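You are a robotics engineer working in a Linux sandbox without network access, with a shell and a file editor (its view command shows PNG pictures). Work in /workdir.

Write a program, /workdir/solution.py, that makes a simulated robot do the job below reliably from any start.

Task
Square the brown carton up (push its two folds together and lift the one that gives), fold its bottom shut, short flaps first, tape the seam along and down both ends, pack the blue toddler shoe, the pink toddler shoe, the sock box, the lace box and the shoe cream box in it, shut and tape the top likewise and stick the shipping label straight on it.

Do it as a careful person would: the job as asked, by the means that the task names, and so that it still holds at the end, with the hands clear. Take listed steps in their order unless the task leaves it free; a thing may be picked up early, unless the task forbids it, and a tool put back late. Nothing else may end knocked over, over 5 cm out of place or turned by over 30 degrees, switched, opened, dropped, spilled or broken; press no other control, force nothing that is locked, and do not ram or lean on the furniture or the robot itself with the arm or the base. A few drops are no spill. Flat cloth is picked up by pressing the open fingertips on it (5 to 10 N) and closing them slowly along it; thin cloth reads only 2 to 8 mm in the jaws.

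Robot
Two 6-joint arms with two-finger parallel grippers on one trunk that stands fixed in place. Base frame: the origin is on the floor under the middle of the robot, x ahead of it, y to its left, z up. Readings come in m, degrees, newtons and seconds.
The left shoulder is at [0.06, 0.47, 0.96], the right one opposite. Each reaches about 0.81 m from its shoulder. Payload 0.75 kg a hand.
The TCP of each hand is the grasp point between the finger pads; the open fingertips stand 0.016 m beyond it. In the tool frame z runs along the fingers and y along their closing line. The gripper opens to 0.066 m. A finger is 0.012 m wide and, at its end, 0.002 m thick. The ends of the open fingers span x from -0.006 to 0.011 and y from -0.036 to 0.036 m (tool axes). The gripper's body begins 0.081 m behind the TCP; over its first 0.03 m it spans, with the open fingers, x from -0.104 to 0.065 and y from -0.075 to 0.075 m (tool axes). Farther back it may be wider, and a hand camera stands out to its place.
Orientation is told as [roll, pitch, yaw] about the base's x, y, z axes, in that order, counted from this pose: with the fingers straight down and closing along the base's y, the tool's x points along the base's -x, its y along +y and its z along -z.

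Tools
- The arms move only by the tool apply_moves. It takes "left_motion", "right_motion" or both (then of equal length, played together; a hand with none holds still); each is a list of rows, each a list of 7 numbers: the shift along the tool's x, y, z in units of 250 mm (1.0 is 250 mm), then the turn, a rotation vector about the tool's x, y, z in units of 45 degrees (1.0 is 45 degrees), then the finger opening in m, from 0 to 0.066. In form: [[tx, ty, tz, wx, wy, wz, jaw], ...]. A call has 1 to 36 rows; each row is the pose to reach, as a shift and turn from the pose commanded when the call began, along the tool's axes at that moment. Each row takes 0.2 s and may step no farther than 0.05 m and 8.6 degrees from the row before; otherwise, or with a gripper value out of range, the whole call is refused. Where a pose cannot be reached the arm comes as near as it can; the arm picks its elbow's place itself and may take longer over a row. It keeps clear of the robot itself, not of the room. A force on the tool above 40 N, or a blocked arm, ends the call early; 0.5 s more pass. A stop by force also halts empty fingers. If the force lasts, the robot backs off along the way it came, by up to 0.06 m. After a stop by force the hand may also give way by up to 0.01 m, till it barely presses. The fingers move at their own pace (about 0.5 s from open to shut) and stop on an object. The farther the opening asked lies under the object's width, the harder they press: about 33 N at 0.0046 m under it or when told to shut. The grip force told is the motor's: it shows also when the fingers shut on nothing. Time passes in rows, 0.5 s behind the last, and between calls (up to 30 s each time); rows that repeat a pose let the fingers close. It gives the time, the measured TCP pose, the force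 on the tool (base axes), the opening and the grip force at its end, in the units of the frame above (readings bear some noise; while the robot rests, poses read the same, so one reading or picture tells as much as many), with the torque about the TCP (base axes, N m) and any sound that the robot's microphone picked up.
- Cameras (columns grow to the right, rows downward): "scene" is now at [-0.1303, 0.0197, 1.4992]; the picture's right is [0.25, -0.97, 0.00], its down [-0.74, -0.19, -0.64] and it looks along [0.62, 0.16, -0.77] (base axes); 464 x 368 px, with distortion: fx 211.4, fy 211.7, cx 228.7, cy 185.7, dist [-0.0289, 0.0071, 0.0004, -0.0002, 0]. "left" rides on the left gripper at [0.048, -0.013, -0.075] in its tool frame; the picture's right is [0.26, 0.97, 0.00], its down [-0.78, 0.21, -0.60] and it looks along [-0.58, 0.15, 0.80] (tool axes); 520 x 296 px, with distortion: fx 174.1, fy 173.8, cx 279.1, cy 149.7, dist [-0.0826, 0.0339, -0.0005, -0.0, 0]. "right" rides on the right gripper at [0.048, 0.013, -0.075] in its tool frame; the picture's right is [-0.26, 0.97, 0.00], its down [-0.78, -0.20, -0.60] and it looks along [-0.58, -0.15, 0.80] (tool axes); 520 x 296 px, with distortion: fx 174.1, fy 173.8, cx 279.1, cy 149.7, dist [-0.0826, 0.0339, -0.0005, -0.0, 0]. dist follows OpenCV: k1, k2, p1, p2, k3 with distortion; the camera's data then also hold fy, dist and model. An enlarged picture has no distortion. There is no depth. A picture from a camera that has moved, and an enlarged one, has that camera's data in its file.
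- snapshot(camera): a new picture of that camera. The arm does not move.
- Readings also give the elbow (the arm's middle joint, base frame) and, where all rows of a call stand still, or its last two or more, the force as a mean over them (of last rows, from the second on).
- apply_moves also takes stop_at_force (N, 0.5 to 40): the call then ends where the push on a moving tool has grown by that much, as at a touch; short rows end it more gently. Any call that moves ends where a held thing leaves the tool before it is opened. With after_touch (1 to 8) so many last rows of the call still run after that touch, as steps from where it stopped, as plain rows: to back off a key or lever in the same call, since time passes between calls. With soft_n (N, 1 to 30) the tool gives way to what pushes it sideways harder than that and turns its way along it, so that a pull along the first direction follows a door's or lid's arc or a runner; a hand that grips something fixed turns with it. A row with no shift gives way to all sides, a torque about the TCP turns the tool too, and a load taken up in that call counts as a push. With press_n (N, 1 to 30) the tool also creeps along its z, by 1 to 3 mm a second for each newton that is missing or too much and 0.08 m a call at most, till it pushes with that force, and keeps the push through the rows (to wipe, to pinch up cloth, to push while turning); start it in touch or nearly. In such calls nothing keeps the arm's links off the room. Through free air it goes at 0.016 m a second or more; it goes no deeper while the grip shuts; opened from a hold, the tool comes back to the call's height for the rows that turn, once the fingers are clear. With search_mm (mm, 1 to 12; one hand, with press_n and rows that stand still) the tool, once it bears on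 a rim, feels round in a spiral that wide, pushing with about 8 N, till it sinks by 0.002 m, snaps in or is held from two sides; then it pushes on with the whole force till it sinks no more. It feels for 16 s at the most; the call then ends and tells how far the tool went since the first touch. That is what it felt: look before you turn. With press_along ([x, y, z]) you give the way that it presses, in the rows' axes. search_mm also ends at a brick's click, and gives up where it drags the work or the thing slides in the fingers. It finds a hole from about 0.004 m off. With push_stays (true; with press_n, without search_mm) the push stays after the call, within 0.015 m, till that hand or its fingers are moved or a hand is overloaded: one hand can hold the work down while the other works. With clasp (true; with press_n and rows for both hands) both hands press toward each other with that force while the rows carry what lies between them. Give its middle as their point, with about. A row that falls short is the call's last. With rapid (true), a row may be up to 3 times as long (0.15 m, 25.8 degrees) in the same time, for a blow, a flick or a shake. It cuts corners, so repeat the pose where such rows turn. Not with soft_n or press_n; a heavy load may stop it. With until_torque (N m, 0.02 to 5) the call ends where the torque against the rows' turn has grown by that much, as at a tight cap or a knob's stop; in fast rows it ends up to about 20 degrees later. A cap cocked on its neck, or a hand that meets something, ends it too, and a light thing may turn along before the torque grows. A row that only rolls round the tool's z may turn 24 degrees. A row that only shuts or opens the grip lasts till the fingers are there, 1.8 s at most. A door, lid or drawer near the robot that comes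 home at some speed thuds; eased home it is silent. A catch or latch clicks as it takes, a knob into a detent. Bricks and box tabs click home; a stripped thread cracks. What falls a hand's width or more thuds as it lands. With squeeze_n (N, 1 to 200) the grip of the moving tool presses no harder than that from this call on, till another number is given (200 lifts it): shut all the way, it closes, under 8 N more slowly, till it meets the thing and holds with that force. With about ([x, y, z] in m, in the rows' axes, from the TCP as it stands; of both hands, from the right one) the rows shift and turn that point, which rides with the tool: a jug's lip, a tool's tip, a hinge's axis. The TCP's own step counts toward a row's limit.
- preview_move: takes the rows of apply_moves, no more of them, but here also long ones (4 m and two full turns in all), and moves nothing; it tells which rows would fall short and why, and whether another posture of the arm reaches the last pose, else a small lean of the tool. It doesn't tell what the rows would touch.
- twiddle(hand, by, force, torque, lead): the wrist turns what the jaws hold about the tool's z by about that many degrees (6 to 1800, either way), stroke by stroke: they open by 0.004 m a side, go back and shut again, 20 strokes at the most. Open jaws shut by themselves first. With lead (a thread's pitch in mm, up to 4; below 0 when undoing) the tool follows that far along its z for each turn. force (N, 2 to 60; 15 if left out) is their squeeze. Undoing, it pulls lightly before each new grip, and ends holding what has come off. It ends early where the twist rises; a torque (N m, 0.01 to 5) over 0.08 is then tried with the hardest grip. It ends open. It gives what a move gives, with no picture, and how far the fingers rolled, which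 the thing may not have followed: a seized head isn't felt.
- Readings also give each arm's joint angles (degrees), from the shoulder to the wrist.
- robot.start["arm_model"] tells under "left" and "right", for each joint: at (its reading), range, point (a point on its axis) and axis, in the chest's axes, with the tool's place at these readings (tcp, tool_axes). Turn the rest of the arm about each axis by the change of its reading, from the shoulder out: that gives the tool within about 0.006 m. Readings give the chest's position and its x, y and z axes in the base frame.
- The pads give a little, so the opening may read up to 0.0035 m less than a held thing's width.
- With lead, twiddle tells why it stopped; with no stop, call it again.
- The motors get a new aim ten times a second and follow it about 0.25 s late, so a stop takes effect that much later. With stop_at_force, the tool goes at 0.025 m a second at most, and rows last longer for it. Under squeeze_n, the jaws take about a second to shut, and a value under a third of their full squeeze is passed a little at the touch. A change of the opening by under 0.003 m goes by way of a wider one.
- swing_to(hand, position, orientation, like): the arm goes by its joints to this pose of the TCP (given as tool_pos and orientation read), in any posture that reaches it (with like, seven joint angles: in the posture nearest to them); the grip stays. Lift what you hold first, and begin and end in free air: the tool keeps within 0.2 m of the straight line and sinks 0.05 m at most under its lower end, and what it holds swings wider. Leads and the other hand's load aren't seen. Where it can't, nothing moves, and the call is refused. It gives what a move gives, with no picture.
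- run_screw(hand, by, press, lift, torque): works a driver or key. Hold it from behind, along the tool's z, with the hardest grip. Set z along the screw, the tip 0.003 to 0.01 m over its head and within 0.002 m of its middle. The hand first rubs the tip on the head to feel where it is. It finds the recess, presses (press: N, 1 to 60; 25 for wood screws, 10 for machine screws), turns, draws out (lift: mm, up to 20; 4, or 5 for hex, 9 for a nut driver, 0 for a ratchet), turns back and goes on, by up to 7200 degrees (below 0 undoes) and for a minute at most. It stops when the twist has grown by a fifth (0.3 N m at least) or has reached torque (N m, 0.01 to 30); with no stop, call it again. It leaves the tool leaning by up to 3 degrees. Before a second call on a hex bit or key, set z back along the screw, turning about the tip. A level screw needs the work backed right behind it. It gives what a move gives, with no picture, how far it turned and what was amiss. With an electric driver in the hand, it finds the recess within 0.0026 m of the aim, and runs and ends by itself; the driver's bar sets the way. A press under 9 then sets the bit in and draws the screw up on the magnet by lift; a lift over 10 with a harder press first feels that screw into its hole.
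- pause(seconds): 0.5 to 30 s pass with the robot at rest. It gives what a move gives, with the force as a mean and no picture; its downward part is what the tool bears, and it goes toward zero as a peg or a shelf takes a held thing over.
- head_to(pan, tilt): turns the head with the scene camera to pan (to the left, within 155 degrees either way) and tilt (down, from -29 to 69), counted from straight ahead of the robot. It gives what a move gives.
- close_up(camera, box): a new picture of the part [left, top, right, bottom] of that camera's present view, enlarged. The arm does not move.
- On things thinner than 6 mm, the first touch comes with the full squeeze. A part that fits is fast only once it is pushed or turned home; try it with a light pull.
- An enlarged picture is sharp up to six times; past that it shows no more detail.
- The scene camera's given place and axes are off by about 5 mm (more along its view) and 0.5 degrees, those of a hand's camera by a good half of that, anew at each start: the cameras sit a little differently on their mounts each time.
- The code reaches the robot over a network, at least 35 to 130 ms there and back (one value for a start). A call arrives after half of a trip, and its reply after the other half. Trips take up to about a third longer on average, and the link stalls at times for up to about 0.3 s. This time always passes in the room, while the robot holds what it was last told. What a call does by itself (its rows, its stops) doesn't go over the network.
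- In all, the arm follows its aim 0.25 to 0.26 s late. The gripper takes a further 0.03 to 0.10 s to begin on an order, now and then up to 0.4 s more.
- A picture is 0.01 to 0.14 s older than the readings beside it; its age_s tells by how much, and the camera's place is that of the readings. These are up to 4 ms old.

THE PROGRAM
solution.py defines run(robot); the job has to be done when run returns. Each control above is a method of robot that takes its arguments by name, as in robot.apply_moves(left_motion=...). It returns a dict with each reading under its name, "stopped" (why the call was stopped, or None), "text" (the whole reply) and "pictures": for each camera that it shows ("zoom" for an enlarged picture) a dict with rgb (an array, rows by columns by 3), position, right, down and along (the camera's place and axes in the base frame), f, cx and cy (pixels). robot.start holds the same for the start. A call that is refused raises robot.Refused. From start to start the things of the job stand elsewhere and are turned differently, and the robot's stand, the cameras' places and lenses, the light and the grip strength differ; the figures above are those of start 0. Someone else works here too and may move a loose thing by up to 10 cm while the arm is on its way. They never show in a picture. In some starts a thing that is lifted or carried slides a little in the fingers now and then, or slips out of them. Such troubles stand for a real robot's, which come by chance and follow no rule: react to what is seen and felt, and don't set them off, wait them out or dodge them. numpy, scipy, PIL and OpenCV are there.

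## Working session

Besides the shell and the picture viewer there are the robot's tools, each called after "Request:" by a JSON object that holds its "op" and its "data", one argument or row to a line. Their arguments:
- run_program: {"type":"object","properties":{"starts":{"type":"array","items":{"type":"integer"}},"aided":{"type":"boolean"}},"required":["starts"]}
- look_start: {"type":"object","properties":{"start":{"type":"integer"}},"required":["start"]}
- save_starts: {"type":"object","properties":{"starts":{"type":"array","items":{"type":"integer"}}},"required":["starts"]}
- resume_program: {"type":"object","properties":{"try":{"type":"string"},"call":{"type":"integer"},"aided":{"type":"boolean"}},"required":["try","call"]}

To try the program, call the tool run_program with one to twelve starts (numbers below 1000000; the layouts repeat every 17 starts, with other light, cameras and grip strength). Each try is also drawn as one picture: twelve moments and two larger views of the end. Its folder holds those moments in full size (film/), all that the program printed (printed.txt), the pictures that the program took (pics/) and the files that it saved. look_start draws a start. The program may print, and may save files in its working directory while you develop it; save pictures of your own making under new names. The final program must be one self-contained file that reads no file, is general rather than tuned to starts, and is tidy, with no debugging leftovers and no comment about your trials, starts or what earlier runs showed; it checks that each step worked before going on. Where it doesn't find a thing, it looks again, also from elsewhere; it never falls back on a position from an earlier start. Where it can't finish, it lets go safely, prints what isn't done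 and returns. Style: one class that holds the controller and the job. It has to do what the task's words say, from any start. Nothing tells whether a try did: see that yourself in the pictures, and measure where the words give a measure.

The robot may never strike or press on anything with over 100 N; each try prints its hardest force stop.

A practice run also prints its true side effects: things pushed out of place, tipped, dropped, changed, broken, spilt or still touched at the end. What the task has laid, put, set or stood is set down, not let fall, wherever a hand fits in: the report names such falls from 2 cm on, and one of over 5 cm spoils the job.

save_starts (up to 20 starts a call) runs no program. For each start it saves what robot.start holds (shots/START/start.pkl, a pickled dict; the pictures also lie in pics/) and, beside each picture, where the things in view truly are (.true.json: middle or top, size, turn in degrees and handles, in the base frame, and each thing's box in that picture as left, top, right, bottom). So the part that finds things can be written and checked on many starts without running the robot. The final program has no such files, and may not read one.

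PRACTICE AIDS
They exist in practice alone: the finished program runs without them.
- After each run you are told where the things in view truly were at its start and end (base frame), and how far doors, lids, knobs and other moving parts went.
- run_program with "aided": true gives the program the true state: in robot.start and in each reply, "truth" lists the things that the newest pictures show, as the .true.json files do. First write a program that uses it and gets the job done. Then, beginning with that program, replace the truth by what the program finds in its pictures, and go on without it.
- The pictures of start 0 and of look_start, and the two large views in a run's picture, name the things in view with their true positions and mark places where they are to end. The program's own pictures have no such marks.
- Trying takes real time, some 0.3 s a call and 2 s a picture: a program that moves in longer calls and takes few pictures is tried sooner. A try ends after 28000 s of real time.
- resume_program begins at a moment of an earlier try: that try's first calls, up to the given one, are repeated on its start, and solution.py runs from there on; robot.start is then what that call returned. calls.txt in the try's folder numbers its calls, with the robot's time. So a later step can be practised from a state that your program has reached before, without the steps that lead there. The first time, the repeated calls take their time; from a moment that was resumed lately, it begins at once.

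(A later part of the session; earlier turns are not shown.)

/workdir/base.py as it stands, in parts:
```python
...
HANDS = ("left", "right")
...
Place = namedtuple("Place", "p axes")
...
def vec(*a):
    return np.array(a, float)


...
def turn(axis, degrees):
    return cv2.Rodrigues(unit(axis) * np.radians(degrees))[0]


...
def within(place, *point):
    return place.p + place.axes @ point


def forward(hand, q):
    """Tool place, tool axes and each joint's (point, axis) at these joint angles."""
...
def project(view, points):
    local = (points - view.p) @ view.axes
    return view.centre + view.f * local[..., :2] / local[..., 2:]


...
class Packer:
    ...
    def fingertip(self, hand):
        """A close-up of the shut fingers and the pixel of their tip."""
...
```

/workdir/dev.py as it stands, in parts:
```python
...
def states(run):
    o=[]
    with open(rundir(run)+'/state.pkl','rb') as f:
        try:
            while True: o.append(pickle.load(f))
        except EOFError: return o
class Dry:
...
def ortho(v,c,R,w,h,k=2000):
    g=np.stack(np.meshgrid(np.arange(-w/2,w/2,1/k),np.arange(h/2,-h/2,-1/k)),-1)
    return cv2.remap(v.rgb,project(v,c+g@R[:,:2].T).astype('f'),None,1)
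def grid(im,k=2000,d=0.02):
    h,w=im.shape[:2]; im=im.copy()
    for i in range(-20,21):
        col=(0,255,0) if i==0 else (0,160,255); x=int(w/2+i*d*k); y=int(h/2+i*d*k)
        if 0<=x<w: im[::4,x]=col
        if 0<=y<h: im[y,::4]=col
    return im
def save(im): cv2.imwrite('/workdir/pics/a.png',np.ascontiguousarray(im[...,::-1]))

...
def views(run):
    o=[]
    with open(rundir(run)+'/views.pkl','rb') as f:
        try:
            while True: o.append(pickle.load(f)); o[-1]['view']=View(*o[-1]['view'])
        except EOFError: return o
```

Request:
{"op": "run_program", "data": {
  "starts": [0,1,4,5,8,11,13,15,16,31],
  "aided": true
}}

```text
start 0: the program ran to its end; ended at 279 s after 119 calls; force stops 0; side effects: none; picture: runs/074_start0/film.png
truly, at the start (base frame, m): blue toddler shoe middle [0.463, 0.081, 0.781], turned 6.0 degrees; brown carton inside top [0.348, 0.396, 0.828], turned -81.0 degrees; pink toddler shoe middle [0.462, -0.056, 0.781], turned 153.0 degrees; sock box middle [0.281, -0.082, 0.756], turned -96.0 degrees; lace box middle [0.292, 0.024, 0.752], turned -105.0 degrees; shoe cream box middle [0.337, -0.174, 0.757], turned -76.0 degrees; shipping label middle [0.694, 0.45, 0.815], turned -61.0 degrees; brown carton left bottom flap middle [0.298, 0.429, 0.749], turned to 0.0 degrees (shut 90.0, open 0.0); brown carton front bottom flap middle [0.3, 0.389, 0.742], turned to 0.0 degrees (shut 90.0, open 0.0); brown carton left wall middle [0.391, 0.443, 0.749], turned to 2.0 degrees (shut 90.0, open 0.0); brown carton left top flap middle [0.485, 0.458, 0.749], turned to 0.0 degrees (shut 90.0, open 0.0); brown carton back bottom flap middle [0.325, 0.221, 0.752], turned to 0.0 degrees (shut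 90.0, open 0.0); brown carton front top flap middle [0.495, 0.419, 0.742], turned to 0.0 degrees (shut 90.0, open 0.0); brown carton back wall middle [0.423, 0.236, 0.752], turned to 178.0 degrees (shut 90.0, open 0.0); brown carton back top flap middle [0.521, 0.251, 0.752], turned to 0.0 degrees (shut 90.0, open 0.0)
truly, at the end (base frame, m): blue toddler shoe middle [0.463, 0.081, 0.781], turned 6.0 degrees; brown carton inside top [0.348, 0.396, 0.828], turned -81.0 degrees; pink toddler shoe middle [0.462, -0.056, 0.781], turned 153.0 degrees; sock box middle [0.281, -0.082, 0.756], turned -96.0 degrees; lace box middle [0.292, 0.024, 0.752], turned -105.0 degrees; shoe cream box middle [0.337, -0.174, 0.757], turned -76.0 degrees; shipping label middle [0.694, 0.45, 0.815], turned -61.0 degrees
truly, parts that move: brown carton left bottom flap turns from 90 (shut) to 0 (open) degrees: 0 at the start, 0 to 0 on the way, 0 at the end; brown carton front bottom flap turns from 90 (shut) to 0 (open) degrees: 0 at the start, 0 to 0 on the way, 0 at the end; brown carton left wall turns from 90 (shut) to 0 (open) degrees: 2 at the start, 2 to 2 on the way, 2 at the end; brown carton left top flap turns from 90 (shut) to 0 (open) degrees: 0 at the start, 0 to 0 on the way, 0 at the end; brown carton back bottom flap turns from 90 (shut) to 0 (open) degrees: 0 at the start, 0 to 0 on the way, 0 at the end; brown carton front top flap turns from 90 (shut) to 0 (open) degrees: 0 at the start, 0 to 0 on the way, 0 at the end; brown carton back wall turns from 90 (shut) to 0 (open) degrees: 178 at the start, 178 to 178 on the way, 178 at the end; brown carton back top flap turns from 90 (shut) to 0 (open) degrees: 0 at the start, 0 to 0 on the way, 0 at the end
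48 [1 1.8 4.2] 1 [10.2 -3.1 -10.3 -0 -0.6 0.3 -1.2 0.4 -0.2 2.8 1.1 0.7 0.4 -0.3 -1.9 1.2 0.8 -0.3 0.5]

start 1: the program ran to its end; ended at 267 s after 116 calls; force stops 0; side effects: none; picture: runs/074_start1/film.png
truly, at the start (base frame, m): blue toddler shoe middle [0.373, -0.159, 0.781], turned -20.0 degrees; brown carton inside top [0.351, 0.189, 0.828], turned -88.0 degrees; pink toddler shoe middle [0.283, -0.278, 0.781], turned 12.0 degrees; sock box middle [0.482, -0.303, 0.756], turned -18.0 degrees; lace box middle [0.216, -0.105, 0.752], turned 5.0 degrees; shoe cream box middle [0.247, -0.392, 0.757], turned 7.0 degrees; shipping label middle [0.605, 0.219, 0.815], turned -90.0 degrees; brown carton back bottom flap middle [0.307, 0.017, 0.752], turned to 0.0 degrees (shut 90.0, open 0.0); brown carton back wall middle [0.406, 0.021, 0.752], turned to 178.0 degrees (shut 90.0, open 0.0); brown carton left bottom flap middle [0.304, 0.227, 0.749], turned to 0.0 degrees (shut 90.0, open 0.0); brown carton front bottom flap middle [0.301, 0.187, 0.742], turned to 0.0 degrees (shut 90.0, open 0.0); brown carton back top flap middle [0.505, 0.024, 0.752], turned to 0.0 degrees (shut 90.0, open 0.0); brown carton left wall middle [0.399, 0.231, 0.749], turned to 2.0 degrees (shut 90.0, open 0.0); brown carton left top flap middle [0.494, 0.234, 0.749], turned to 0.0 degrees (shut 90.0, open 0.0); brown carton front top flap middle [0.499, 0.194, 0.742], turned to 0.0 degrees (shut 90.0, open 0.0); carton leaflet middle [0.689, -0.114, 0.873], turned -82.0 degrees
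truly, at the end (base frame, m): blue toddler shoe middle [0.373, -0.159, 0.781], turned -20.0 degrees; brown carton inside top [0.351, 0.189, 0.828], turned -88.0 degrees; pink toddler shoe middle [0.283, -0.278, 0.781], turned 12.0 degrees; sock box middle [0.482, -0.303, 0.756], turned -18.0 degrees; lace box middle [0.216, -0.105, 0.752], turned 5.0 degrees; shoe cream box middle [0.247, -0.392, 0.757], turned 7.0 degrees; shipping label middle [0.605, 0.219, 0.815], turned -90.0 degrees
truly, parts that move: brown carton back bottom flap turns from 90 (shut) to 0 (open) degrees: 0 at the start, 0 to 0 on the way, 0 at the end; brown carton back wall turns from 90 (shut) to 0 (open) degrees: 178 at the start, 178 to 178 on the way, 178 at the end; brown carton left bottom flap turns from 90 (shut) to 0 (open) degrees: 0 at the start, 0 to 0 on the way, 0 at the end; brown carton front bottom flap turns from 90 (shut) to 0 (open) degrees: 0 at the start, 0 to 0 on the way, 0 at the end; brown carton back top flap turns from 90 (shut) to 0 (open) degrees: 0 at the start, 0 to 0 on the way, 0 at the end; brown carton left wall turns from 90 (shut) to 0 (open) degrees: 2 at the start, 2 to 2 on the way, 2 at the end; brown carton left top flap turns from 90 (shut) to 0 (open) degrees: 0 at the start, 0 to 0 on the way, 0 at the end; brown carton front top flap turns from 90 (shut) to 0 (open) degrees: 0 at the start, 0 to 0 on the way, 0 at the end
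!! 19 left hand  row 6 (row 6: the arm can't take that pose from this posture; short by 0.008 m and 4.0 degrees)
!! 63 right hand row 28 (row 28: the arm can't take that pose from this posture; short by 0.007 m and 4.0 degrees)
48 [1.5 2.5 49.1] 4 [-0.6 4.3 15.4 -0.4 -0.1 0.1 -0.7 -0.7 1.3 2.8 -0.3 -0.5 0.2 -0.1 1.8 0.8 1 -0.2 0.4]

start 4: the program ran to its end; ended at 276 s after 120 calls; force stops 0; side effects: none; picture: runs/074_start4/film.png
truly, at the start (base frame, m): blue toddler shoe middle [0.416, -0.082, 0.781], turned -149.0 degrees; brown carton inside top [0.324, 0.288, 0.828], turned -113.0 degrees; pink toddler shoe middle [0.489, -0.31, 0.781], turned -71.0 degrees; sock box middle [0.259, -0.183, 0.756], turned -18.0 degrees; lace box middle [0.389, -0.217, 0.752], turned -165.0 degrees; shoe cream box middle [0.235, -0.375, 0.757], turned -68.0 degrees; shipping label middle [0.583, 0.336, 0.815], turned -102.0 degrees; brown carton right top flap middle [0.374, 0.038, 0.745], turned to -0.0 degrees (shut 90.0, open 0.0); brown carton back top flap middle [0.393, 0.073, 0.752], turned to 0.0 degrees (shut 90.0, open 0.0); brown carton left wall middle [0.386, 0.305, 0.749], turned to 2.0 degrees (shut 90.0, open 0.0); brown carton left top flap middle [0.473, 0.267, 0.749], turned to 0.0 degrees (shut 90.0, open 0.0); brown carton back wall middle [0.303, 0.112, 0.752], turned to 178.0 degrees (shut 90.0, open 0.0); label feeder middle [0.608, 0.33, 0.777], turned -102.0 degrees; brown carton left bottom flap middle [0.298, 0.342, 0.749], turned to 0.0 degrees (shut 90.0, open 0.0); brown carton front top flap middle [0.461, 0.229, 0.742], turned to 0.0 degrees (shut 90.0, open 0.0); brown carton front bottom flap middle [0.279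, 0.307, 0.742], turned to 0.0 degrees (shut 90.0, open 0.0)
truly, at the end (base frame, m): blue toddler shoe middle [0.416, -0.082, 0.781], turned -149.0 degrees; brown carton inside top [0.324, 0.288, 0.828], turned -113.0 degrees; pink toddler shoe middle [0.489, -0.31, 0.781], turned -71.0 degrees; sock box middle [0.259, -0.183, 0.756], turned -18.0 degrees; lace box middle [0.389, -0.217, 0.752], turned -165.0 degrees; shoe cream box middle [0.235, -0.375, 0.757], turned -68.0 degrees; shipping label middle [0.583, 0.336, 0.815], turned -102.0 degrees; carton leaflet middle [0.736, -0.038, 0.873], turned -88.0 degrees; brown carton back top flap middle [0.393, 0.073, 0.752], turned to 0.0 degrees (shut 90.0, open 0.0)
truly, parts that move: brown carton right top flap turns from 90 (shut) to 0 (open) degrees: -0 at the start, -0 to -0 on the way, -0 at the end; brown carton back top flap turns from 90 (shut) to 0 (open) degrees: 0 at the start, 0 to 0 on the way, 0 at the end; brown carton left wall turns from 90 (shut) to 0 (open) degrees: 2 at the start, 2 to 2 on the way, 2 at the end; brown carton left top flap turns from 90 (shut) to 0 (open) degrees: 0 at the start, 0 to 0 on the way, 0 at the end; brown carton back wall turns from 90 (shut) to 0 (open) degrees: 178 at the start, 178 to 178 on the way, 178 at the end; brown carton left bottom flap turns from 90 (shut) to 0 (open) degrees: 0 at the start, 0 to 0 on the way, 0 at the end; brown carton front top flap turns from 90 (shut) to 0 (open) degrees: 0 at the start, 0 to 0 on the way, 0 at the end; brown carton front bottom flap turns from 90 (shut) to 0 (open) degrees: 0 at the start, 0 to 0 on the way, 0 at the end
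!! 108 right hand row 3 (row 3: the arm can't take that pose from this posture; short by 0.01 m and 1.0 degrees)
48 [1.1 1.6 3.9] 0 [-10.2 -2.6 -0.3 0 0.9 -0.1 1.1 -0.3 0.2 -2.6 -0.8 -1 0 -0.6 2.1 0.6 0.8 -0 1.2]

start 5: the program ran to its end; ended at 302 s after 121 calls; force stops 0; side effects: none; picture: runs/074_start5/film.png
truly, at the start (base frame, m): blue toddler shoe middle [0.448, -0.239, 0.781], turned -15.0 degrees; brown carton inside top [0.302, 0.15, 0.828], turned -100.0 degrees; pink toddler shoe middle [0.497, -0.408, 0.781], turned -12.0 degrees; sock box middle [0.275, -0.193, 0.756], turned -127.0 degrees; lace box middle [0.562, -0.118, 0.752], turned 93.0 degrees; shoe cream box middle [0.253, -0.393, 0.757], turned -78.0 degrees; shipping label middle [0.608, 0.234, 0.815], turned -89.0 degrees; brown carton front bottom flap middle [0.253, 0.158, 0.742], turned to 0.0 degrees (shut 90.0, open 0.0); brown carton left bottom flap middle [0.264, 0.197, 0.749], turned to 0.0 degrees (shut 90.0, open 0.0); brown carton left wall middle [0.357, 0.181, 0.749], turned to 2.0 degrees (shut 90.0, open 0.0); brown carton back bottom flap middle [0.224, -0.009, 0.752], turned to 0.0 degrees (shut 90.0, open 0.0); brown carton back wall middle [0.322, -0.026, 0.752], turned to 178.0 degrees (shut 90.0, open 0.0); brown carton left top flap middle [0.451, 0.165, 0.749], turned to 0.0 degrees (shut 90.0, open 0.0); brown carton back top flap middle [0.419, -0.043, 0.752], turned to 0.0 degrees (shut 90.0, open 0.0); brown carton front top flap middle [0.448, 0.125, 0.742], turned to 0.0 degrees (shut 90.0, open 0.0)
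truly, at the end (base frame, m): blue toddler shoe middle [0.448, -0.239, 0.781], turned -15.0 degrees; brown carton inside top [0.302, 0.15, 0.828], turned -100.0 degrees; pink toddler shoe middle [0.497, -0.408, 0.781], turned -12.0 degrees; sock box middle [0.275, -0.193, 0.756], turned -127.0 degrees; lace box middle [0.562, -0.118, 0.752], turned 93.0 degrees; shoe cream box middle [0.253, -0.393, 0.757], turned -78.0 degrees; shipping label middle [0.608, 0.234, 0.815], turned -89.0 degrees
truly, parts that move: brown carton front bottom flap turns from 90 (shut) to 0 (open) degrees: 0 at the start, 0 to 0 on the way, 0 at the end; brown carton left bottom flap turns from 90 (shut) to 0 (open) degrees: 0 at the start, 0 to 0 on the way, 0 at the end; brown carton left wall turns from 90 (shut) to 0 (open) degrees: 2 at the start, 2 to 2 on the way, 2 at the end; brown carton back bottom flap turns from 90 (shut) to 0 (open) degrees: 0 at the start, 0 to 0 on the way, 0 at the end; brown carton back wall turns from 90 (shut) to 0 (open) degrees: 178 at the start, 178 to 178 on the way, 178 at the end; brown carton left top flap turns from 90 (shut) to 0 (open) degrees: 0 at the start, 0 to 0 on the way, 0 at the end; brown carton back top flap turns from 90 (shut) to 0 (open) degrees: 0 at the start, 0 to 0 on the way, 0 at the end; brown carton front top flap turns from 90 (shut) to 0 (open) degrees: 0 at the start, 0 to 0 on the way, 0 at the end
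!! 21 left hand  row 19 (row 19: the arm can't take that pose from this posture; short by 0.006 m and 1.0 degrees)
48 [1.4 2.1 55 ] 4 [5.6 1.5 -12.7 -0.2 0.2 -0.1 -1.2 0.1 0 1.3 1.8 0.8 0.4 0.1 -1.3 -0.9 0.7 0.2 0.1]

start 8: the program ran to its end; ended at 272 s after 119 calls; force stops 0; side effects: none; picture: runs/074_start8/film.png
truly, at the start (base frame, m): blue toddler shoe middle [0.275, -0.291, 0.781], turned 180.0 degrees; brown carton inside top [0.421, 0.277, 0.828], turned -100.0 degrees; pink toddler shoe middle [0.538, -0.223, 0.781], turned -116.0 degrees; sock box middle [0.354, -0.202, 0.756], turned 101.0 degrees; lace box middle [0.338, -0.096, 0.752], turned -157.0 degrees; shoe cream box middle [0.44, -0.072, 0.757], turned 133.0 degrees; shipping label middle [0.697, 0.328, 0.815], turned -101.0 degrees; brown carton right bottom flap middle [0.341, 0.077, 0.745], turned to -0.0 degrees (shut 90.0, open 0.0); brown carton back bottom flap middle [0.344, 0.118, 0.752], turned to 0.0 degrees (shut 90.0, open 0.0); brown carton back wall middle [0.441, 0.101, 0.752], turned to 178.0 degrees (shut 90.0, open 0.0); brown carton back top flap middle [0.539, 0.085, 0.752], turned to 0.0 degrees (shut 90.0, open 0.0); brown carton front bottom flap middle [0.372, 0.285, 0.742], turned to 0.0 degrees (shut 90.0, open 0.0); brown carton left bottom flap middle [0.383, 0.324, 0.749], turned to 0.0 degrees (shut 90.0, open 0.0); brown carton left wall middle [0.476, 0.308, 0.749], turned to 2.0 degrees (shut 90.0, open 0.0); carton leaflet middle [0.737, -0.011, 0.873], turned -90.0 degrees; brown carton front top flap middle [0.567, 0.252, 0.742], turned to 0.0 degrees (shut 90.0, open 0.0)
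truly, at the end (base frame, m): blue toddler shoe middle [0.275, -0.291, 0.781], turned 180.0 degrees; brown carton inside top [0.421, 0.277, 0.828], turned -100.0 degrees; pink toddler shoe middle [0.538, -0.223, 0.781], turned -116.0 degrees; sock box middle [0.354, -0.202, 0.756], turned 101.0 degrees; lace box middle [0.338, -0.096, 0.752], turned -157.0 degrees; shoe cream box middle [0.44, -0.072, 0.757], turned 133.0 degrees; shipping label middle [0.697, 0.328, 0.815], turned -101.0 degrees
truly, parts that move: brown carton right bottom flap turns from 90 (shut) to 0 (open) degrees: -0 at the start, -0 to -0 on the way, -0 at the end; brown carton back bottom flap turns from 90 (shut) to 0 (open) degrees: 0 at the start, 0 to 0 on the way, 0 at the end; brown carton back wall turns from 90 (shut) to 0 (open) degrees: 178 at the start, 178 to 178 on the way, 178 at the end; brown carton back top flap turns from 90 (shut) to 0 (open) degrees: 0 at the start, 0 to 0 on the way, 0 at the end; brown carton front bottom flap turns from 90 (shut) to 0 (open) degrees: 0 at the start, 0 to 0 on the way, 0 at the end; brown carton left bottom flap turns from 90 (shut) to 0 (open) degrees: 0 at the start, 0 to 0 on the way, 0 at the end; brown carton left wall turns from 90 (shut) to 0 (open) degrees: 2 at the start, 2 to 2 on the way, 2 at the end; brown carton front top flap turns from 90 (shut) to 0 (open) degrees: 0 at the start, 0 to 0 on the way, 0 at the end
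!! 27 left hand  row 7 (row 7: the arm can't take that pose from this posture; short by 0.009 m and 3.0 degrees)
!! 43 left hand  row 23 (row 23: the arm can't take that pose from this posture; short by 0.006 m and 5.0 degrees)
48 [1.2 2.1 38.4] 4 [-0.4 2.2 1.1 0.7 0.1 0 0.6 -0.4 0.2 -0.7 -1.3 0.6 0 -0.6 -2 -0.1 0.2 -0.2 0.9]

start 11: the program ran to its end; ended at 277 s after 121 calls; force stops 0; side effects: none; picture: runs/074_start11/film.png
truly, at the start (base frame, m): blue toddler shoe middle [0.472, -0.051, 0.781], turned 156.0 degrees; brown carton inside top [0.297, 0.308, 0.828], turned -82.0 degrees; pink toddler shoe middle [0.458, -0.158, 0.781], turned -1.0 degrees; sock box middle [0.281, -0.168, 0.756], turned -48.0 degrees; lace box middle [0.414, -0.248, 0.752], turned -69.0 degrees; shoe cream box middle [0.297, -0.273, 0.757], turned -106.0 degrees; shipping label middle [0.735, 0.325, 0.815], turned -84.0 degrees; brown carton left top flap middle [0.435, 0.367, 0.749], turned to 0.0 degrees (shut 90.0, open 0.0); brown carton left wall middle [0.341, 0.354, 0.749], turned to 2.0 degrees (shut 90.0, open 0.0); brown carton front top flap middle [0.444, 0.328, 0.742], turned to 0.0 degrees (shut 90.0, open 0.0); brown carton right bottom flap middle [0.28, 0.094, 0.745], turned to -0.0 degrees (shut 90.0, open 0.0); brown carton left bottom flap middle [0.247, 0.341, 0.749], turned to 0.0 degrees (shut 90.0, open 0.0); brown carton back wall middle [0.369, 0.146, 0.752], turned to 178.0 degrees (shut 90.0, open 0.0); brown carton back bottom flap middle [0.271, 0.133, 0.752], turned to 0.0 degrees (shut 90.0, open 0.0); red tape gun middle [0.436, 0.577, 0.769], turned 22.0 degrees; brown carton front bottom flap middle [0.248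, 0.301, 0.742], turned to 0.0 degrees (shut 90.0, open 0.0)
truly, at the end (base frame, m): blue toddler shoe middle [0.472, -0.051, 0.781], turned 156.0 degrees; brown carton inside top [0.297, 0.308, 0.828], turned -82.0 degrees; pink toddler shoe middle [0.458, -0.158, 0.781], turned -1.0 degrees; sock box middle [0.281, -0.168, 0.756], turned -48.0 degrees; lace box middle [0.414, -0.248, 0.752], turned -69.0 degrees; shoe cream box middle [0.297, -0.273, 0.757], turned -106.0 degrees; shipping label middle [0.735, 0.325, 0.815], turned -84.0 degrees
truly, parts that move: brown carton left top flap turns from 90 (shut) to 0 (open) degrees: 0 at the start, 0 to 0 on the way, 0 at the end; brown carton left wall turns from 90 (shut) to 0 (open) degrees: 2 at the start, 2 to 2 on the way, 2 at the end; brown carton front top flap turns from 90 (shut) to 0 (open) degrees: 0 at the start, 0 to 0 on the way, 0 at the end; brown carton right bottom flap turns from 90 (shut) to 0 (open) degrees: -0 at the start, -0 to -0 on the way, -0 at the end; brown carton left bottom flap turns from 90 (shut) to 0 (open) degrees: 0 at the start, 0 to 0 on the way, 0 at the end; brown carton back wall turns from 90 (shut) to 0 (open) degrees: 178 at the start, 178 to 178 on the way, 178 at the end; brown carton back bottom flap turns from 90 (shut) to 0 (open) degrees: 0 at the start, 0 to 0 on the way, 0 at the end; brown carton front bottom flap turns from 90 (shut) to 0 (open) degrees: 0 at the start, 0 to 0 on the way, 0 at the end
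!! 107 right hand row 21 (row 21: the arm can't take that pose from this posture; short by 0.005 m and 2.0 degrees)
48 [1.4 2.6 41.8] 7 [1.4 1.4 0.6 -0.1 -0.3 -0.3 -0.9 -0.1 0.3 1.7 2.3 -0.2 0.1 -0.4 1.9 1.8 1.5 -0.1 0.7]

start 13: the program ran to its end; ended at 300 s after 121 calls; force stops 0; side effects: none; picture: runs/074_start13/film.png
truly, at the start (base frame, m): blue toddler shoe middle [0.546, -0.283, 0.781], turned 171.0 degrees; brown carton inside top [0.341, 0.099, 0.828], turned -67.0 degrees; pink toddler shoe middle [0.533, -0.439, 0.781], turned 127.0 degrees; sock box middle [0.329, -0.329, 0.756], turned -112.0 degrees; lace box middle [0.424, -0.226, 0.752], turned 4.0 degrees; shoe cream box middle [0.389, -0.48, 0.757], turned 120.0 degrees; shipping label middle [0.722, 0.225, 0.815], turned -125.0 degrees; brown carton left bottom flap middle [0.284, 0.119, 0.749], turned to 0.0 degrees (shut 90.0, open 0.0); brown carton left wall middle [0.372, 0.155, 0.749], turned to 2.0 degrees (shut 90.0, open 0.0); brown carton front bottom flap middle [0.296, 0.08, 0.742], turned to 0.0 degrees (shut 90.0, open 0.0); brown carton left top flap middle [0.459, 0.192, 0.749], turned to 0.0 degrees (shut 90.0, open 0.0); brown carton front top flap middle [0.478, 0.157, 0.742], turned to 0.0 degrees (shut 90.0, open 0.0); brown carton back bottom flap middle [0.362, -0.077, 0.752], turned to 0.0 degrees (shut 90.0, open 0.0); brown carton back wall middle [0.453, -0.038, 0.752], turned to 178.0 degrees (shut 90.0, open 0.0); brown carton back top flap middle [0.544, 0.0, 0.752], turned to 0.0 degrees (shut 90.0, open 0.0)
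truly, at the end (base frame, m): blue toddler shoe middle [0.546, -0.283, 0.781], turned 171.0 degrees; brown carton inside top [0.341, 0.099, 0.828], turned -67.0 degrees; pink toddler shoe middle [0.533, -0.439, 0.781], turned 127.0 degrees; sock box middle [0.329, -0.329, 0.756], turned -112.0 degrees; lace box middle [0.424, -0.226, 0.752], turned 4.0 degrees; shoe cream box middle [0.389, -0.48, 0.757], turned 120.0 degrees; shipping label middle [0.722, 0.225, 0.815], turned -125.0 degrees
truly, parts that move: brown carton left bottom flap turns from 90 (shut) to 0 (open) degrees: 0 at the start, 0 to 0 on the way, 0 at the end; brown carton left wall turns from 90 (shut) to 0 (open) degrees: 2 at the start, 2 to 2 on the way, 2 at the end; brown carton front bottom flap turns from 90 (shut) to 0 (open) degrees: 0 at the start, 0 to 0 on the way, 0 at the end; brown carton left top flap turns from 90 (shut) to 0 (open) degrees: 0 at the start, 0 to 0 on the way, 0 at the end; brown carton front top flap turns from 90 (shut) to 0 (open) degrees: 0 at the start, 0 to 0 on the way, 0 at the end; brown carton back bottom flap turns from 90 (shut) to 0 (open) degrees: 0 at the start, 0 to 0 on the way, 0 at the end; brown carton back wall turns from 90 (shut) to 0 (open) degrees: 178 at the start, 178 to 178 on the way, 178 at the end; brown carton back top flap turns from 90 (shut) to 0 (open) degrees: 0 at the start, 0 to 0 on the way, 0 at the end
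!! 63 right hand row 4 (row 4: the arm can't take that pose from this posture; short by 0.009 m and 2.0 degrees)
48 [1.5 2.6 42.1] 6 [1.2 10.7 7.9 0.1 -0.5 -0.1 -1.7 -0.1 0.1 3.2 1.4 -0.2 -0.7 1.1 1.6 -0.9 1 -0.6 1.7]

start 15: the program ran to its end; ended at 258 s after 117 calls; force stops 0; side effects: none; picture: runs/074_start15/film.png
truly, at the start (base frame, m): blue toddler shoe middle [0.554, -0.175, 0.781], turned 2.0 degrees; brown carton inside top [0.482, 0.255, 0.828], turned -105.0 degrees; pink toddler shoe middle [0.58, -0.312, 0.781], turned 4.0 degrees; sock box middle [0.397, -0.357, 0.756], turned 109.0 degrees; lace box middle [0.362, -0.151, 0.752], turned 106.0 degrees; shoe cream box middle [0.389, -0.245, 0.757], turned 169.0 degrees; shipping label middle [0.742, 0.297, 0.815], turned -70.0 degrees; brown carton right bottom flap middle [0.383, 0.064, 0.745], turned to -0.0 degrees (shut 90.0, open 0.0); brown carton right wall middle [0.475, 0.04, 0.745], turned to 2.0 degrees (shut 90.0, open 0.0); brown carton back bottom flap middle [0.39, 0.104, 0.752], turned to 0.0 degrees (shut 90.0, open 0.0); brown carton back wall middle [0.486, 0.078, 0.752], turned to 178.0 degrees (shut 90.0, open 0.0); brown carton front bottom flap middle [0.434, 0.268, 0.742], turned to 0.0 degrees (shut 90.0, open 0.0); brown carton back top flap middle [0.581, 0.053, 0.752], turned to 0.0 degrees (shut 90.0, open 0.0); brown carton left bottom flap middle [0.448, 0.306, 0.749], turned to 0.0 degrees (shut 90.0, open 0.0); brown carton left wall middle [0.54, 0.281, 0.749], turned to 2.0 degrees (shut 90.0, open 0.0)
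truly, at the end (base frame, m): blue toddler shoe middle [0.554, -0.175, 0.781], turned 2.0 degrees; brown carton inside top [0.482, 0.255, 0.828], turned -105.0 degrees; pink toddler shoe middle [0.58, -0.312, 0.781], turned 4.0 degrees; sock box middle [0.397, -0.357, 0.756], turned 109.0 degrees; lace box middle [0.362, -0.151, 0.752], turned 106.0 degrees; shoe cream box middle [0.389, -0.245, 0.757], turned 169.0 degrees; shipping label middle [0.742, 0.297, 0.815], turned -70.0 degrees
truly, parts that move: brown carton right bottom flap turns from 90 (shut) to 0 (open) degrees: -0 at the start, -0 to -0 on the way, -0 at the end; brown carton right wall turns from 90 (shut) to 0 (open) degrees: 2 at the start, 2 to 2 on the way, 2 at the end; brown carton back bottom flap turns from 90 (shut) to 0 (open) degrees: 0 at the start, 0 to 0 on the way, 0 at the end; brown carton back wall turns from 90 (shut) to 0 (open) degrees: 178 at the start, 178 to 178 on the way, 178 at the end; brown carton front bottom flap turns from 90 (shut) to 0 (open) degrees: 0 at the start, 0 to 0 on the way, 0 at the end; brown carton back top flap turns from 90 (shut) to 0 (open) degrees: 0 at the start, 0 to 0 on the way, 0 at the end; brown carton left bottom flap turns from 90 (shut) to 0 (open) degrees: 0 at the start, 0 to 0 on the way, 0 at the end; brown carton left wall turns from 90 (shut) to 0 (open) degrees: 2 at the start, 2 to 2 on the way, 2 at the end
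48 [1.5 16.9 49.9] 11 [-1.1 1.1 -0.9 0.1 0.3 -0.1 0.6 -0.2 0.4 -1.2 -0.9 -1.1 -0.5 0.5 2.1 0.5 1.3 0.1 1.9]

start 16: the program ran to its end; ended at 283 s after 122 calls; force stops 0; side effects: none; picture: runs/074_start16/film.png
truly, at the start (base frame, m): blue toddler shoe middle [0.479, -0.134, 0.781], turned 31.0 degrees; brown carton inside top [0.39, 0.285, 0.828], turned -117.0 degrees; pink toddler shoe middle [0.47, -0.314, 0.781], turned 98.0 degrees; sock box middle [0.345, -0.33, 0.756], turned 39.0 degrees; lace box middle [0.291, -0.104, 0.752], turned 92.0 degrees; shoe cream box middle [0.239, -0.252, 0.757], turned -84.0 degrees; shipping label middle [0.709, 0.279, 0.815], turned -81.0 degrees; brown carton right wall middle [0.34, 0.075, 0.745], turned to 2.0 degrees (shut 90.0, open 0.0); brown carton back top flap middle [0.446, 0.067, 0.752], turned to 0.0 degrees (shut 90.0, open 0.0); brown carton back wall middle [0.358, 0.111, 0.752], turned to 178.0 degrees (shut 90.0, open 0.0); brown carton back bottom flap middle [0.27, 0.156, 0.752], turned to 0.0 degrees (shut 90.0, open 0.0); brown carton front bottom flap middle [0.346, 0.307, 0.742], turned to 0.0 degrees (shut 90.0, open 0.0); brown carton left wall middle [0.452, 0.299, 0.749], turned to 2.0 degrees (shut 90.0, open 0.0); brown carton left bottom flap middle [0.367, 0.342, 0.749], turned to 0.0 degrees (shut 90.0, open 0.0); brown carton front top flap middle [0.522, 0.219, 0.742], turned to 0.0 degrees (shut 90.0, open 0.0); brown carton left top flap middle [0.537, 0.257, 0.749], turned to 0.0 degrees (shut 90.0, open 0.0)
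truly, at the end (base frame, m): blue toddler shoe middle [0.479, -0.134, 0.781], turned 31.0 degrees; brown carton inside top [0.39, 0.285, 0.828], turned -117.0 degrees; pink toddler shoe middle [0.47, -0.314, 0.781], turned 98.0 degrees; sock box middle [0.345, -0.33, 0.756], turned 39.0 degrees; lace box middle [0.291, -0.104, 0.752], turned 92.0 degrees; shoe cream box middle [0.239, -0.252, 0.757], turned -84.0 degrees; shipping label middle [0.709, 0.279, 0.815], turned -81.0 degrees
truly, parts that move: brown carton right wall turns from 90 (shut) to 0 (open) degrees: 2 at the start, 2 to 2 on the way, 2 at the end; brown carton back top flap turns from 90 (shut) to 0 (open) degrees: 0 at the start, 0 to 0 on the way, 0 at the end; brown carton back wall turns from 90 (shut) to 0 (open) degrees: 178 at the start, 178 to 178 on the way, 178 at the end; brown carton back bottom flap turns from 90 (shut) to 0 (open) degrees: 0 at the start, 0 to 0 on the way, 0 at the end; brown carton front bottom flap turns from 90 (shut) to 0 (open) degrees: 0 at the start, 0 to 0 on the way, 0 at the end; brown carton left wall turns from 90 (shut) to 0 (open) degrees: 2 at the start, 2 to 2 on the way, 2 at the end; brown carton left bottom flap turns from 90 (shut) to 0 (open) degrees: 0 at the start, 0 to 0 on the way, 0 at the end; brown carton front top flap turns from 90 (shut) to 0 (open) degrees: 0 at the start, 0 to 0 on the way, 0 at the end
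!! 24 left hand  row 6 (row 6: the arm can't take that pose from this posture; short by 0.008 m and 4.0 degrees)
48 [1.2 2 27.9] 2 [5 -0.1 16.4 0.4 0.1 0.1 0.4 0.3 -0.2 0.5 -1.2 0.3 0.2 0.1 -2 0.5 0.5 -0.5 0.9]

start 31: the program ran to its end; ended at 281 s after 120 calls; force stops 0; side effects: none; picture: runs/074_start31/film.png
truly, at the start (base frame, m): blue toddler shoe middle [0.444, -0.457, 0.781], turned 1.0 degrees; brown carton inside top [0.405, 0.13, 0.828], turned -90.0 degrees; pink toddler shoe middle [0.594, -0.331, 0.781], turned -108.0 degrees; sock box middle [0.459, -0.301, 0.756], turned 68.0 degrees; lace box middle [0.327, -0.352, 0.752], turned -81.0 degrees; shoe cream box middle [0.485, -0.392, 0.757], turned -89.0 degrees; shipping label middle [0.685, 0.235, 0.815], turned -90.0 degrees; brown carton left bottom flap middle [0.36, 0.17, 0.749], turned to 0.0 degrees (shut 90.0, open 0.0); brown carton front bottom flap middle [0.356, 0.13, 0.742], turned to 0.0 degrees (shut 90.0, open 0.0); brown carton left wall middle [0.455, 0.17, 0.749], turned to 2.0 degrees (shut 90.0, open 0.0); brown carton back bottom flap middle [0.356, -0.04, 0.752], turned to 0.0 degrees (shut 90.0, open 0.0); brown carton back wall middle [0.455, -0.04, 0.752], turned to 178.0 degrees (shut 90.0, open 0.0); brown carton left top flap middle [0.55, 0.17, 0.749], turned to 0.0 degrees (shut 90.0, open 0.0); brown carton front top flap middle [0.554, 0.13, 0.742], turned to 0.0 degrees (shut 90.0, open 0.0); brown carton back top flap middle [0.554, -0.04, 0.752], turned to 0.0 degrees (shut 90.0, open 0.0); red tape gun middle [0.474, 0.409, 0.769], turned 10.0 degrees
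truly, at the end (base frame, m): brown carton middle [0.455, 0.13, 0.742], turned -90.0 degrees; blue toddler shoe middle [0.444, -0.457, 0.781], turned 1.0 degrees; brown carton inside top [0.405, 0.13, 0.828], turned -90.0 degrees; pink toddler shoe middle [0.594, -0.331, 0.781], turned -108.0 degrees; sock box middle [0.459, -0.301, 0.756], turned 68.0 degrees; lace box middle [0.327, -0.352, 0.752], turned -81.0 degrees; shoe cream box middle [0.485, -0.392, 0.757], turned -89.0 degrees; shipping label middle [0.685, 0.235, 0.815], turned -90.0 degrees
truly, parts that move: brown carton left bottom flap turns from 90 (shut) to 0 (open) degrees: 0 at the start, 0 to 0 on the way, 0 at the end; brown carton front bottom flap turns from 90 (shut) to 0 (open) degrees: 0 at the start, 0 to 0 on the way, 0 at the end; brown carton left wall turns from 90 (shut) to 0 (open) degrees: 2 at the start, 2 to 2 on the way, 2 at the end; brown carton back bottom flap turns from 90 (shut) to 0 (open) degrees: 0 at the start, 0 to 0 on the way, 0 at the end; brown carton back wall turns from 90 (shut) to 0 (open) degrees: 178 at the start, 178 to 178 on the way, 178 at the end; brown carton left top flap turns from 90 (shut) to 0 (open) degrees: 0 at the start, 0 to 0 on the way, 0 at the end; brown carton front top flap turns from 90 (shut) to 0 (open) degrees: 0 at the start, 0 to 0 on the way, 0 at the end; brown carton back top flap turns from 90 (shut) to 0 (open) degrees: 0 at the start, 0 to 0 on the way, 0 at the end
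48 [1.1 1.8 2.8] 0 [1.9 5.6 -12.7 -0.1 -0.4 -0.4 -1.7 -0.3 -0.2 3.2 3.7 0.3 -0.2 -0 0.3 0.7 0.8 0.4 -0.6]
```

```bash
cd /workdir && python3 - <<'E'
from dev import *
for s in (1,13,15):
    S=states(f'074_start{s}')
    q=np.array([r['left_joint angles'] for t,d,r in S]); i=max(np.nonzero(np.abs(np.diff(q,axis=0)).max(1)>2)[0])+1
    print(q[i]-q[i+1],q[i+1]-q[-1], vec(*S[i][2]['left_tool_pos'])-S[i+1][2]['left_tool_pos'], S[-1][1]['drift'])
V=[v for v in views('074_start15') if v['who']=='fingertip']
b=Packer(Dry(15)); ims=[]
for i,v in enumerate(V):
    h=HANDS[i>=24]; b.look=lambda *a:v['view']; b.measured=lambda h:forward(h,v['q'][h])[:2]
    _,px=b.fingertip(h); im=v['view'].rgb.copy(); cv2.circle(im,px.astype(int),7,(255,0,0),-1); ims.append(cv2.resize(im[50:-50,90:-90],(120,116),interpolation=cv2.INTER_AREA))
save(np.vstack([np.hstack(ims[i:i+12]) for i in range(0,48,12)]))
E
```

```text
[-0.3  0.   0.   0.3  0.5 -0.1 -0.4] [-0.4  0.2  0.   0.4  0.1 -0.1 -0.2] [ 0.001  0.    -0.002] {'left': array([ 0.947, -1.705, -0.343, -0.693, -0.471,  0.247]), 'right': array([-0.242, -0.174, -0.147, -0.17 , -0.114,  0.036])}
[ 0.   0.2  0.  -0.4  0.   0.2  0. ] [ 0.1  0.3  0.  -0.3 -0.1  0.1  0.3] [ 0.    -0.     0.001] {'left': array([-1.826, -0.788, -0.18 ,  1.806, -0.317, -1.394]), 'right': array([ 0.409, -1.372, -1.397, -0.626,  0.47 ,  0.377])}
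[ 0.   0.1  0.  -0.1  0.  -0.1  0. ] [ 0.2  0.2  0.  -0.2 -0.1 -0.1 -0.2] [ 0.001 -0.     0.001] {'left': array([-0.902, -0.891, -0.104,  1.165, -0.188, -0.712]), 'right': array([-0.073, -0.85 , -0.321, -0.669, -0.01 ,  0.579])}
```

View /workdir/pics/a.png

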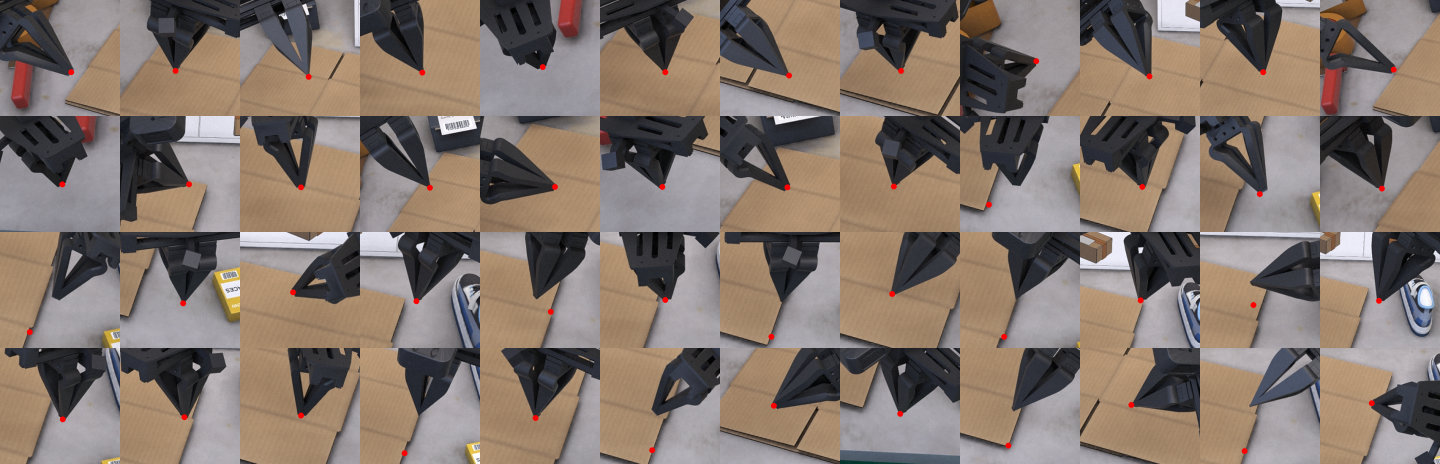

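```bash
cd /workdir && grep -h '^!!' runs/*/printed.txt | grep -i 'row' | sed 's/^!! [0-9]* //; s/[0-9.]\+/N/g' | cut -c1-150 | sort | uniq -c | sort -rn | head -8; grep -h '^STOP' runs/*/printed.txt | sed 's/[0-9.]\+/N/g' | cut -c1-130| sort | uniq -c | sort -rn | head -6; python3 - <<'E'
from dev import *
rows=[]
for s in (0,1,5,8,13,31):
    V=[v for v in views(f'074_start{s}') if v['who']=='run']
    ims=[cv2.resize(v['view'].rgb[47:-47,72:-72],(200,175),interpolation=cv2.INTER_AREA) for v in V[5:12]]
    ims+=[ims[0]*0]*(7-len(ims)); rows.append(np.hstack(ims))
save(np.vstack(rows))
E
```

```text
      5 left hand  row N (row N: the arm can't take that pose from this posture; short by N m and N degrees)
      4 right hand row N (row N: the arm can't take that pose from this posture; short by N m and N degrees)
      4 right hand out of re row N (row N: joint N, N at its end (N is at the shoulder); short by N m and N degrees)
      3 right hand out of re row N (row N: the arm would meet the robot's body; short by N m and N degrees)
      2 right hand out of re row N (row N: joint N at its end (N is at the shoulder); short by N m and N degrees)
      1 right hand out of re row N (row N: the arm can't take that pose from this posture; short by N m and N degrees)
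      1 left hand out of rea row N (row N: the arm would meet the robot's body; short by N m and N degrees)
      1 left hand out of rea row N (row N: the arm would meet the other arm; short by N m and N degrees)
      7 STOP N stopped in row N (left hand): the force on the tool passed its limit at N N (the readings
      4 STOP N stopped in row N (right hand): the force on the tool passed its limit at N N (the reading
      2 STOP N stopped in row N (right hand): the arm was blocked (hand on something outside); the commanded pose is now the measured one
      2 STOP N stopped in row N (left hand): the force on the tool passed its limit at N N (the reading
      1 STOP N stopped in row N (right hand): the held thing left the tool; the commanded pose is now th
      1 STOP N stopped in row N (right hand): the force on the tool passed its limit at N N (the readings are from after the stop); the co
```

View /workdir/pics/a.png

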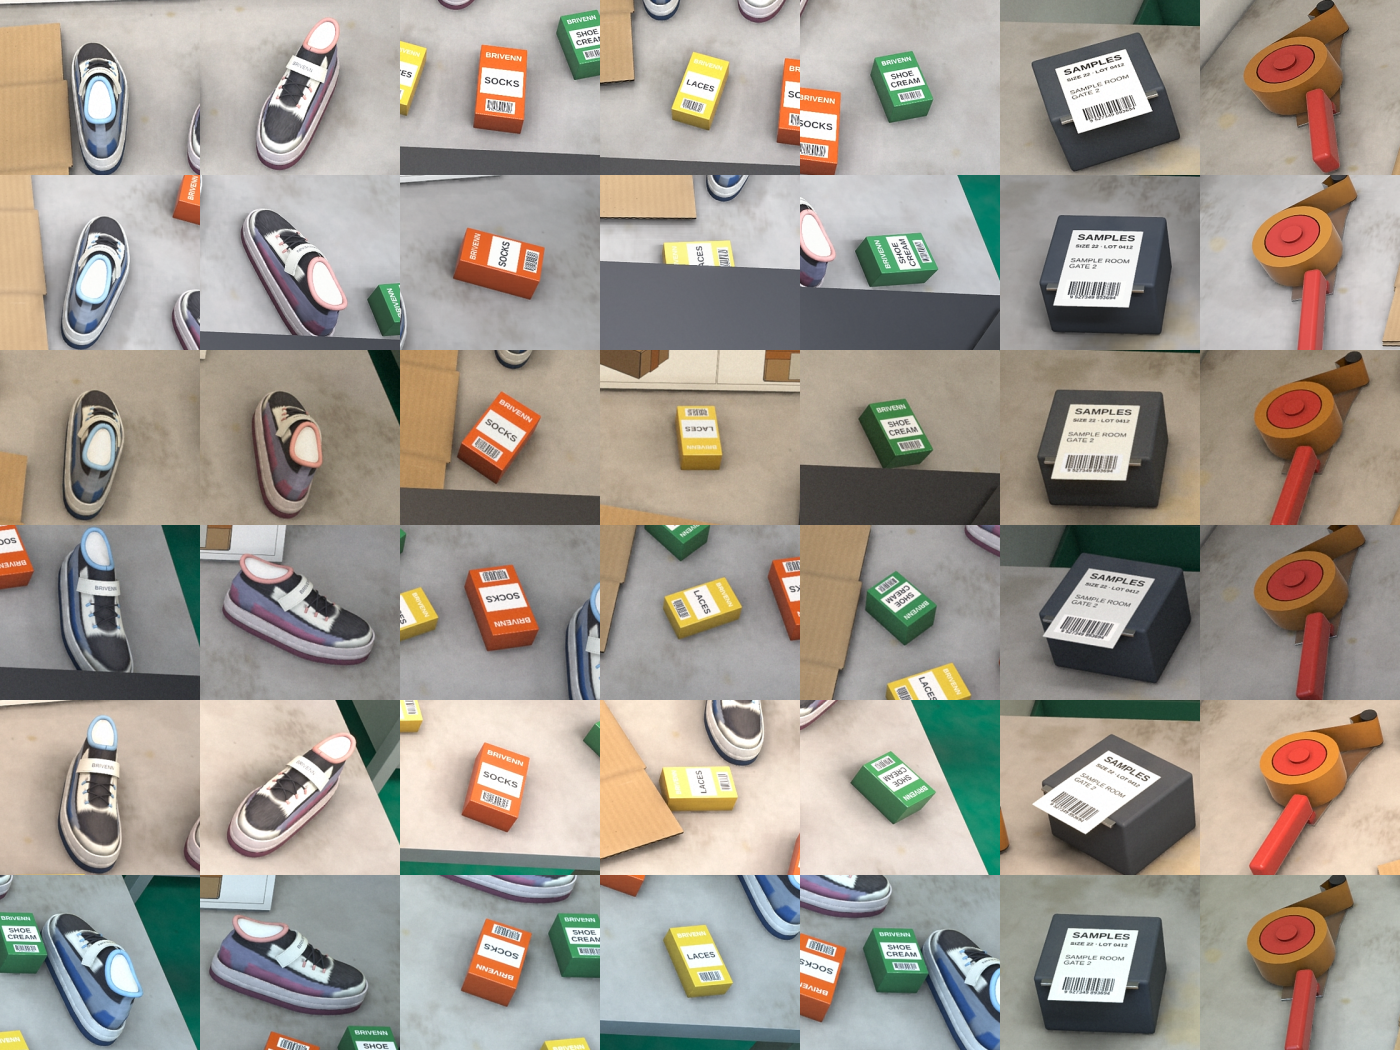

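```bash
cd /workdir && python3 - <<'E'
from dev import *
def hsv(v,P,gain):
    uv=project(v,np.array(P)).round().astype(int); c=np.median(v.rgb[uv[:,1].clip(0,367),uv[:,0].clip(0,463)],0)/gain
    h,s,val=cv2.cvtColor(c[None,None].astype('f'),cv2.COLOR_RGB2HSV)[0,0]; return f"{h:.0f},{s:.2f},{val:.2f}"
ims=[]
for s in (0,1,4,5,8,11,13,15,16,31):
    V=[v for v in views(f'074_start{s}') if v['who']=='run']; T={}
    for v in views(f'074_start{s}'): T.update(v['truth'])
    v=V[0]['view']; g=np.stack(np.meshgrid(np.arange(.3,.6,.01),np.arange(-.25,.55,.01),[.74]),-1).reshape(-1,3); uv=project(v,g).astype(int); c=v.rgb[uv[:,1],uv[:,0]].astype(float)+1
    c=c[c[:,2]>np.percentile(c[:,2],60)]; gain=np.median(c,0)
    G=T['red tape gun']; P=Place(vec(*G['centre']),turn(Z,G['yaw'])); r=np.random.default_rng(0).uniform(-1,1,(30,3))*(1,1,0)
    print(s,gain,'carton',hsv(V[2]['view'],vec(*T['brown carton inside']['top'][:2],.75)+.04*r,gain),'handle',hsv(V[1]['view'],within(P,-.1,-.018,.017)+.005*r,gain),'roll',hsv(V[1]['view'],within(P,.027,.058,.024)+.003*r,gain),'bright',[round(np.percentile(w['view'].rgb.min(2),75)/gain.min(),2).item() for w in V[5:10]])
    if s in (0,8,13,15):
        row=[]
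        for n,w in zip(('blue toddler shoe','pink toddler shoe'),V[5:7]):
            row.append(grid(ortho(w['view'],vec(*T[n]['centre'][:2],.82),turn(Z,T[n]['yaw']),.2,.1)))
        row.append(grid(ortho(V[1]['view'],P.p+0.022*Z,P.axes,.34,.14,1428),1428)[:200]); ims.append(np.hstack(row))
save(np.vstack(ims))
E
```

```text
0 [198. 192. 186.] carton 34,0.36,1.02 handle 4,0.68,1.04 roll 31,0.68,0.90 bright [1.06, 1.07, 1.03, 1.02, 1.05]
1 [204. 200. 198.] carton 34,0.33,0.91 handle 2,0.63,1.11 roll 34,0.65,1.03 bright [1.04, 1.0, 0.89, 0.89, 0.98]
4 [177. 180. 181.] carton 34,0.35,0.83 handle 2,0.66,1.03 roll 31,0.65,0.94 bright [1.02, 0.97, 0.99, 0.97, 0.93]
5 [181. 164. 143.] carton 37,0.35,1.02 handle 2,0.66,1.04 roll 34,0.72,0.93 bright [1.02, 0.96, 0.99, 1.08, 0.98]
8 [154. 151. 149.] carton 34,0.35,1.10 handle 3,0.67,1.08 roll 34,0.69,0.99 bright [0.96, 1.03, 1.05, 1.06, 1.05]
11 [170. 163. 157.] carton 35,0.33,0.99 handle 3,0.68,1.03 roll 31,0.67,0.93 bright [1.03, 0.99, 1.0, 0.94, 0.94]
13 [239. 216. 194.] carton 35,0.33,1.00 handle 3,0.66,1.04 roll 34,0.69,0.99 bright [0.91, 1.05, 1.09, 1.09, 1.08]
15 [171. 167. 175.] carton 35,0.37,1.01 handle 3,0.69,1.03 roll 32,0.70,0.95 bright [1.04, 0.95, 0.98, 1.05, 1.02]
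16 [187. 181. 171.] carton 36,0.38,0.97 handle 3,0.67,1.01 roll 31,0.52,0.88 bright [1.05, 1.02, 1.04, 1.04, 1.03]
31 [180. 184. 177.] carton 34,0.30,1.04 handle 3,0.67,1.08 roll 33,0.69,0.99 bright [0.95, 0.9, 1.07, 1.03, 0.97]
```

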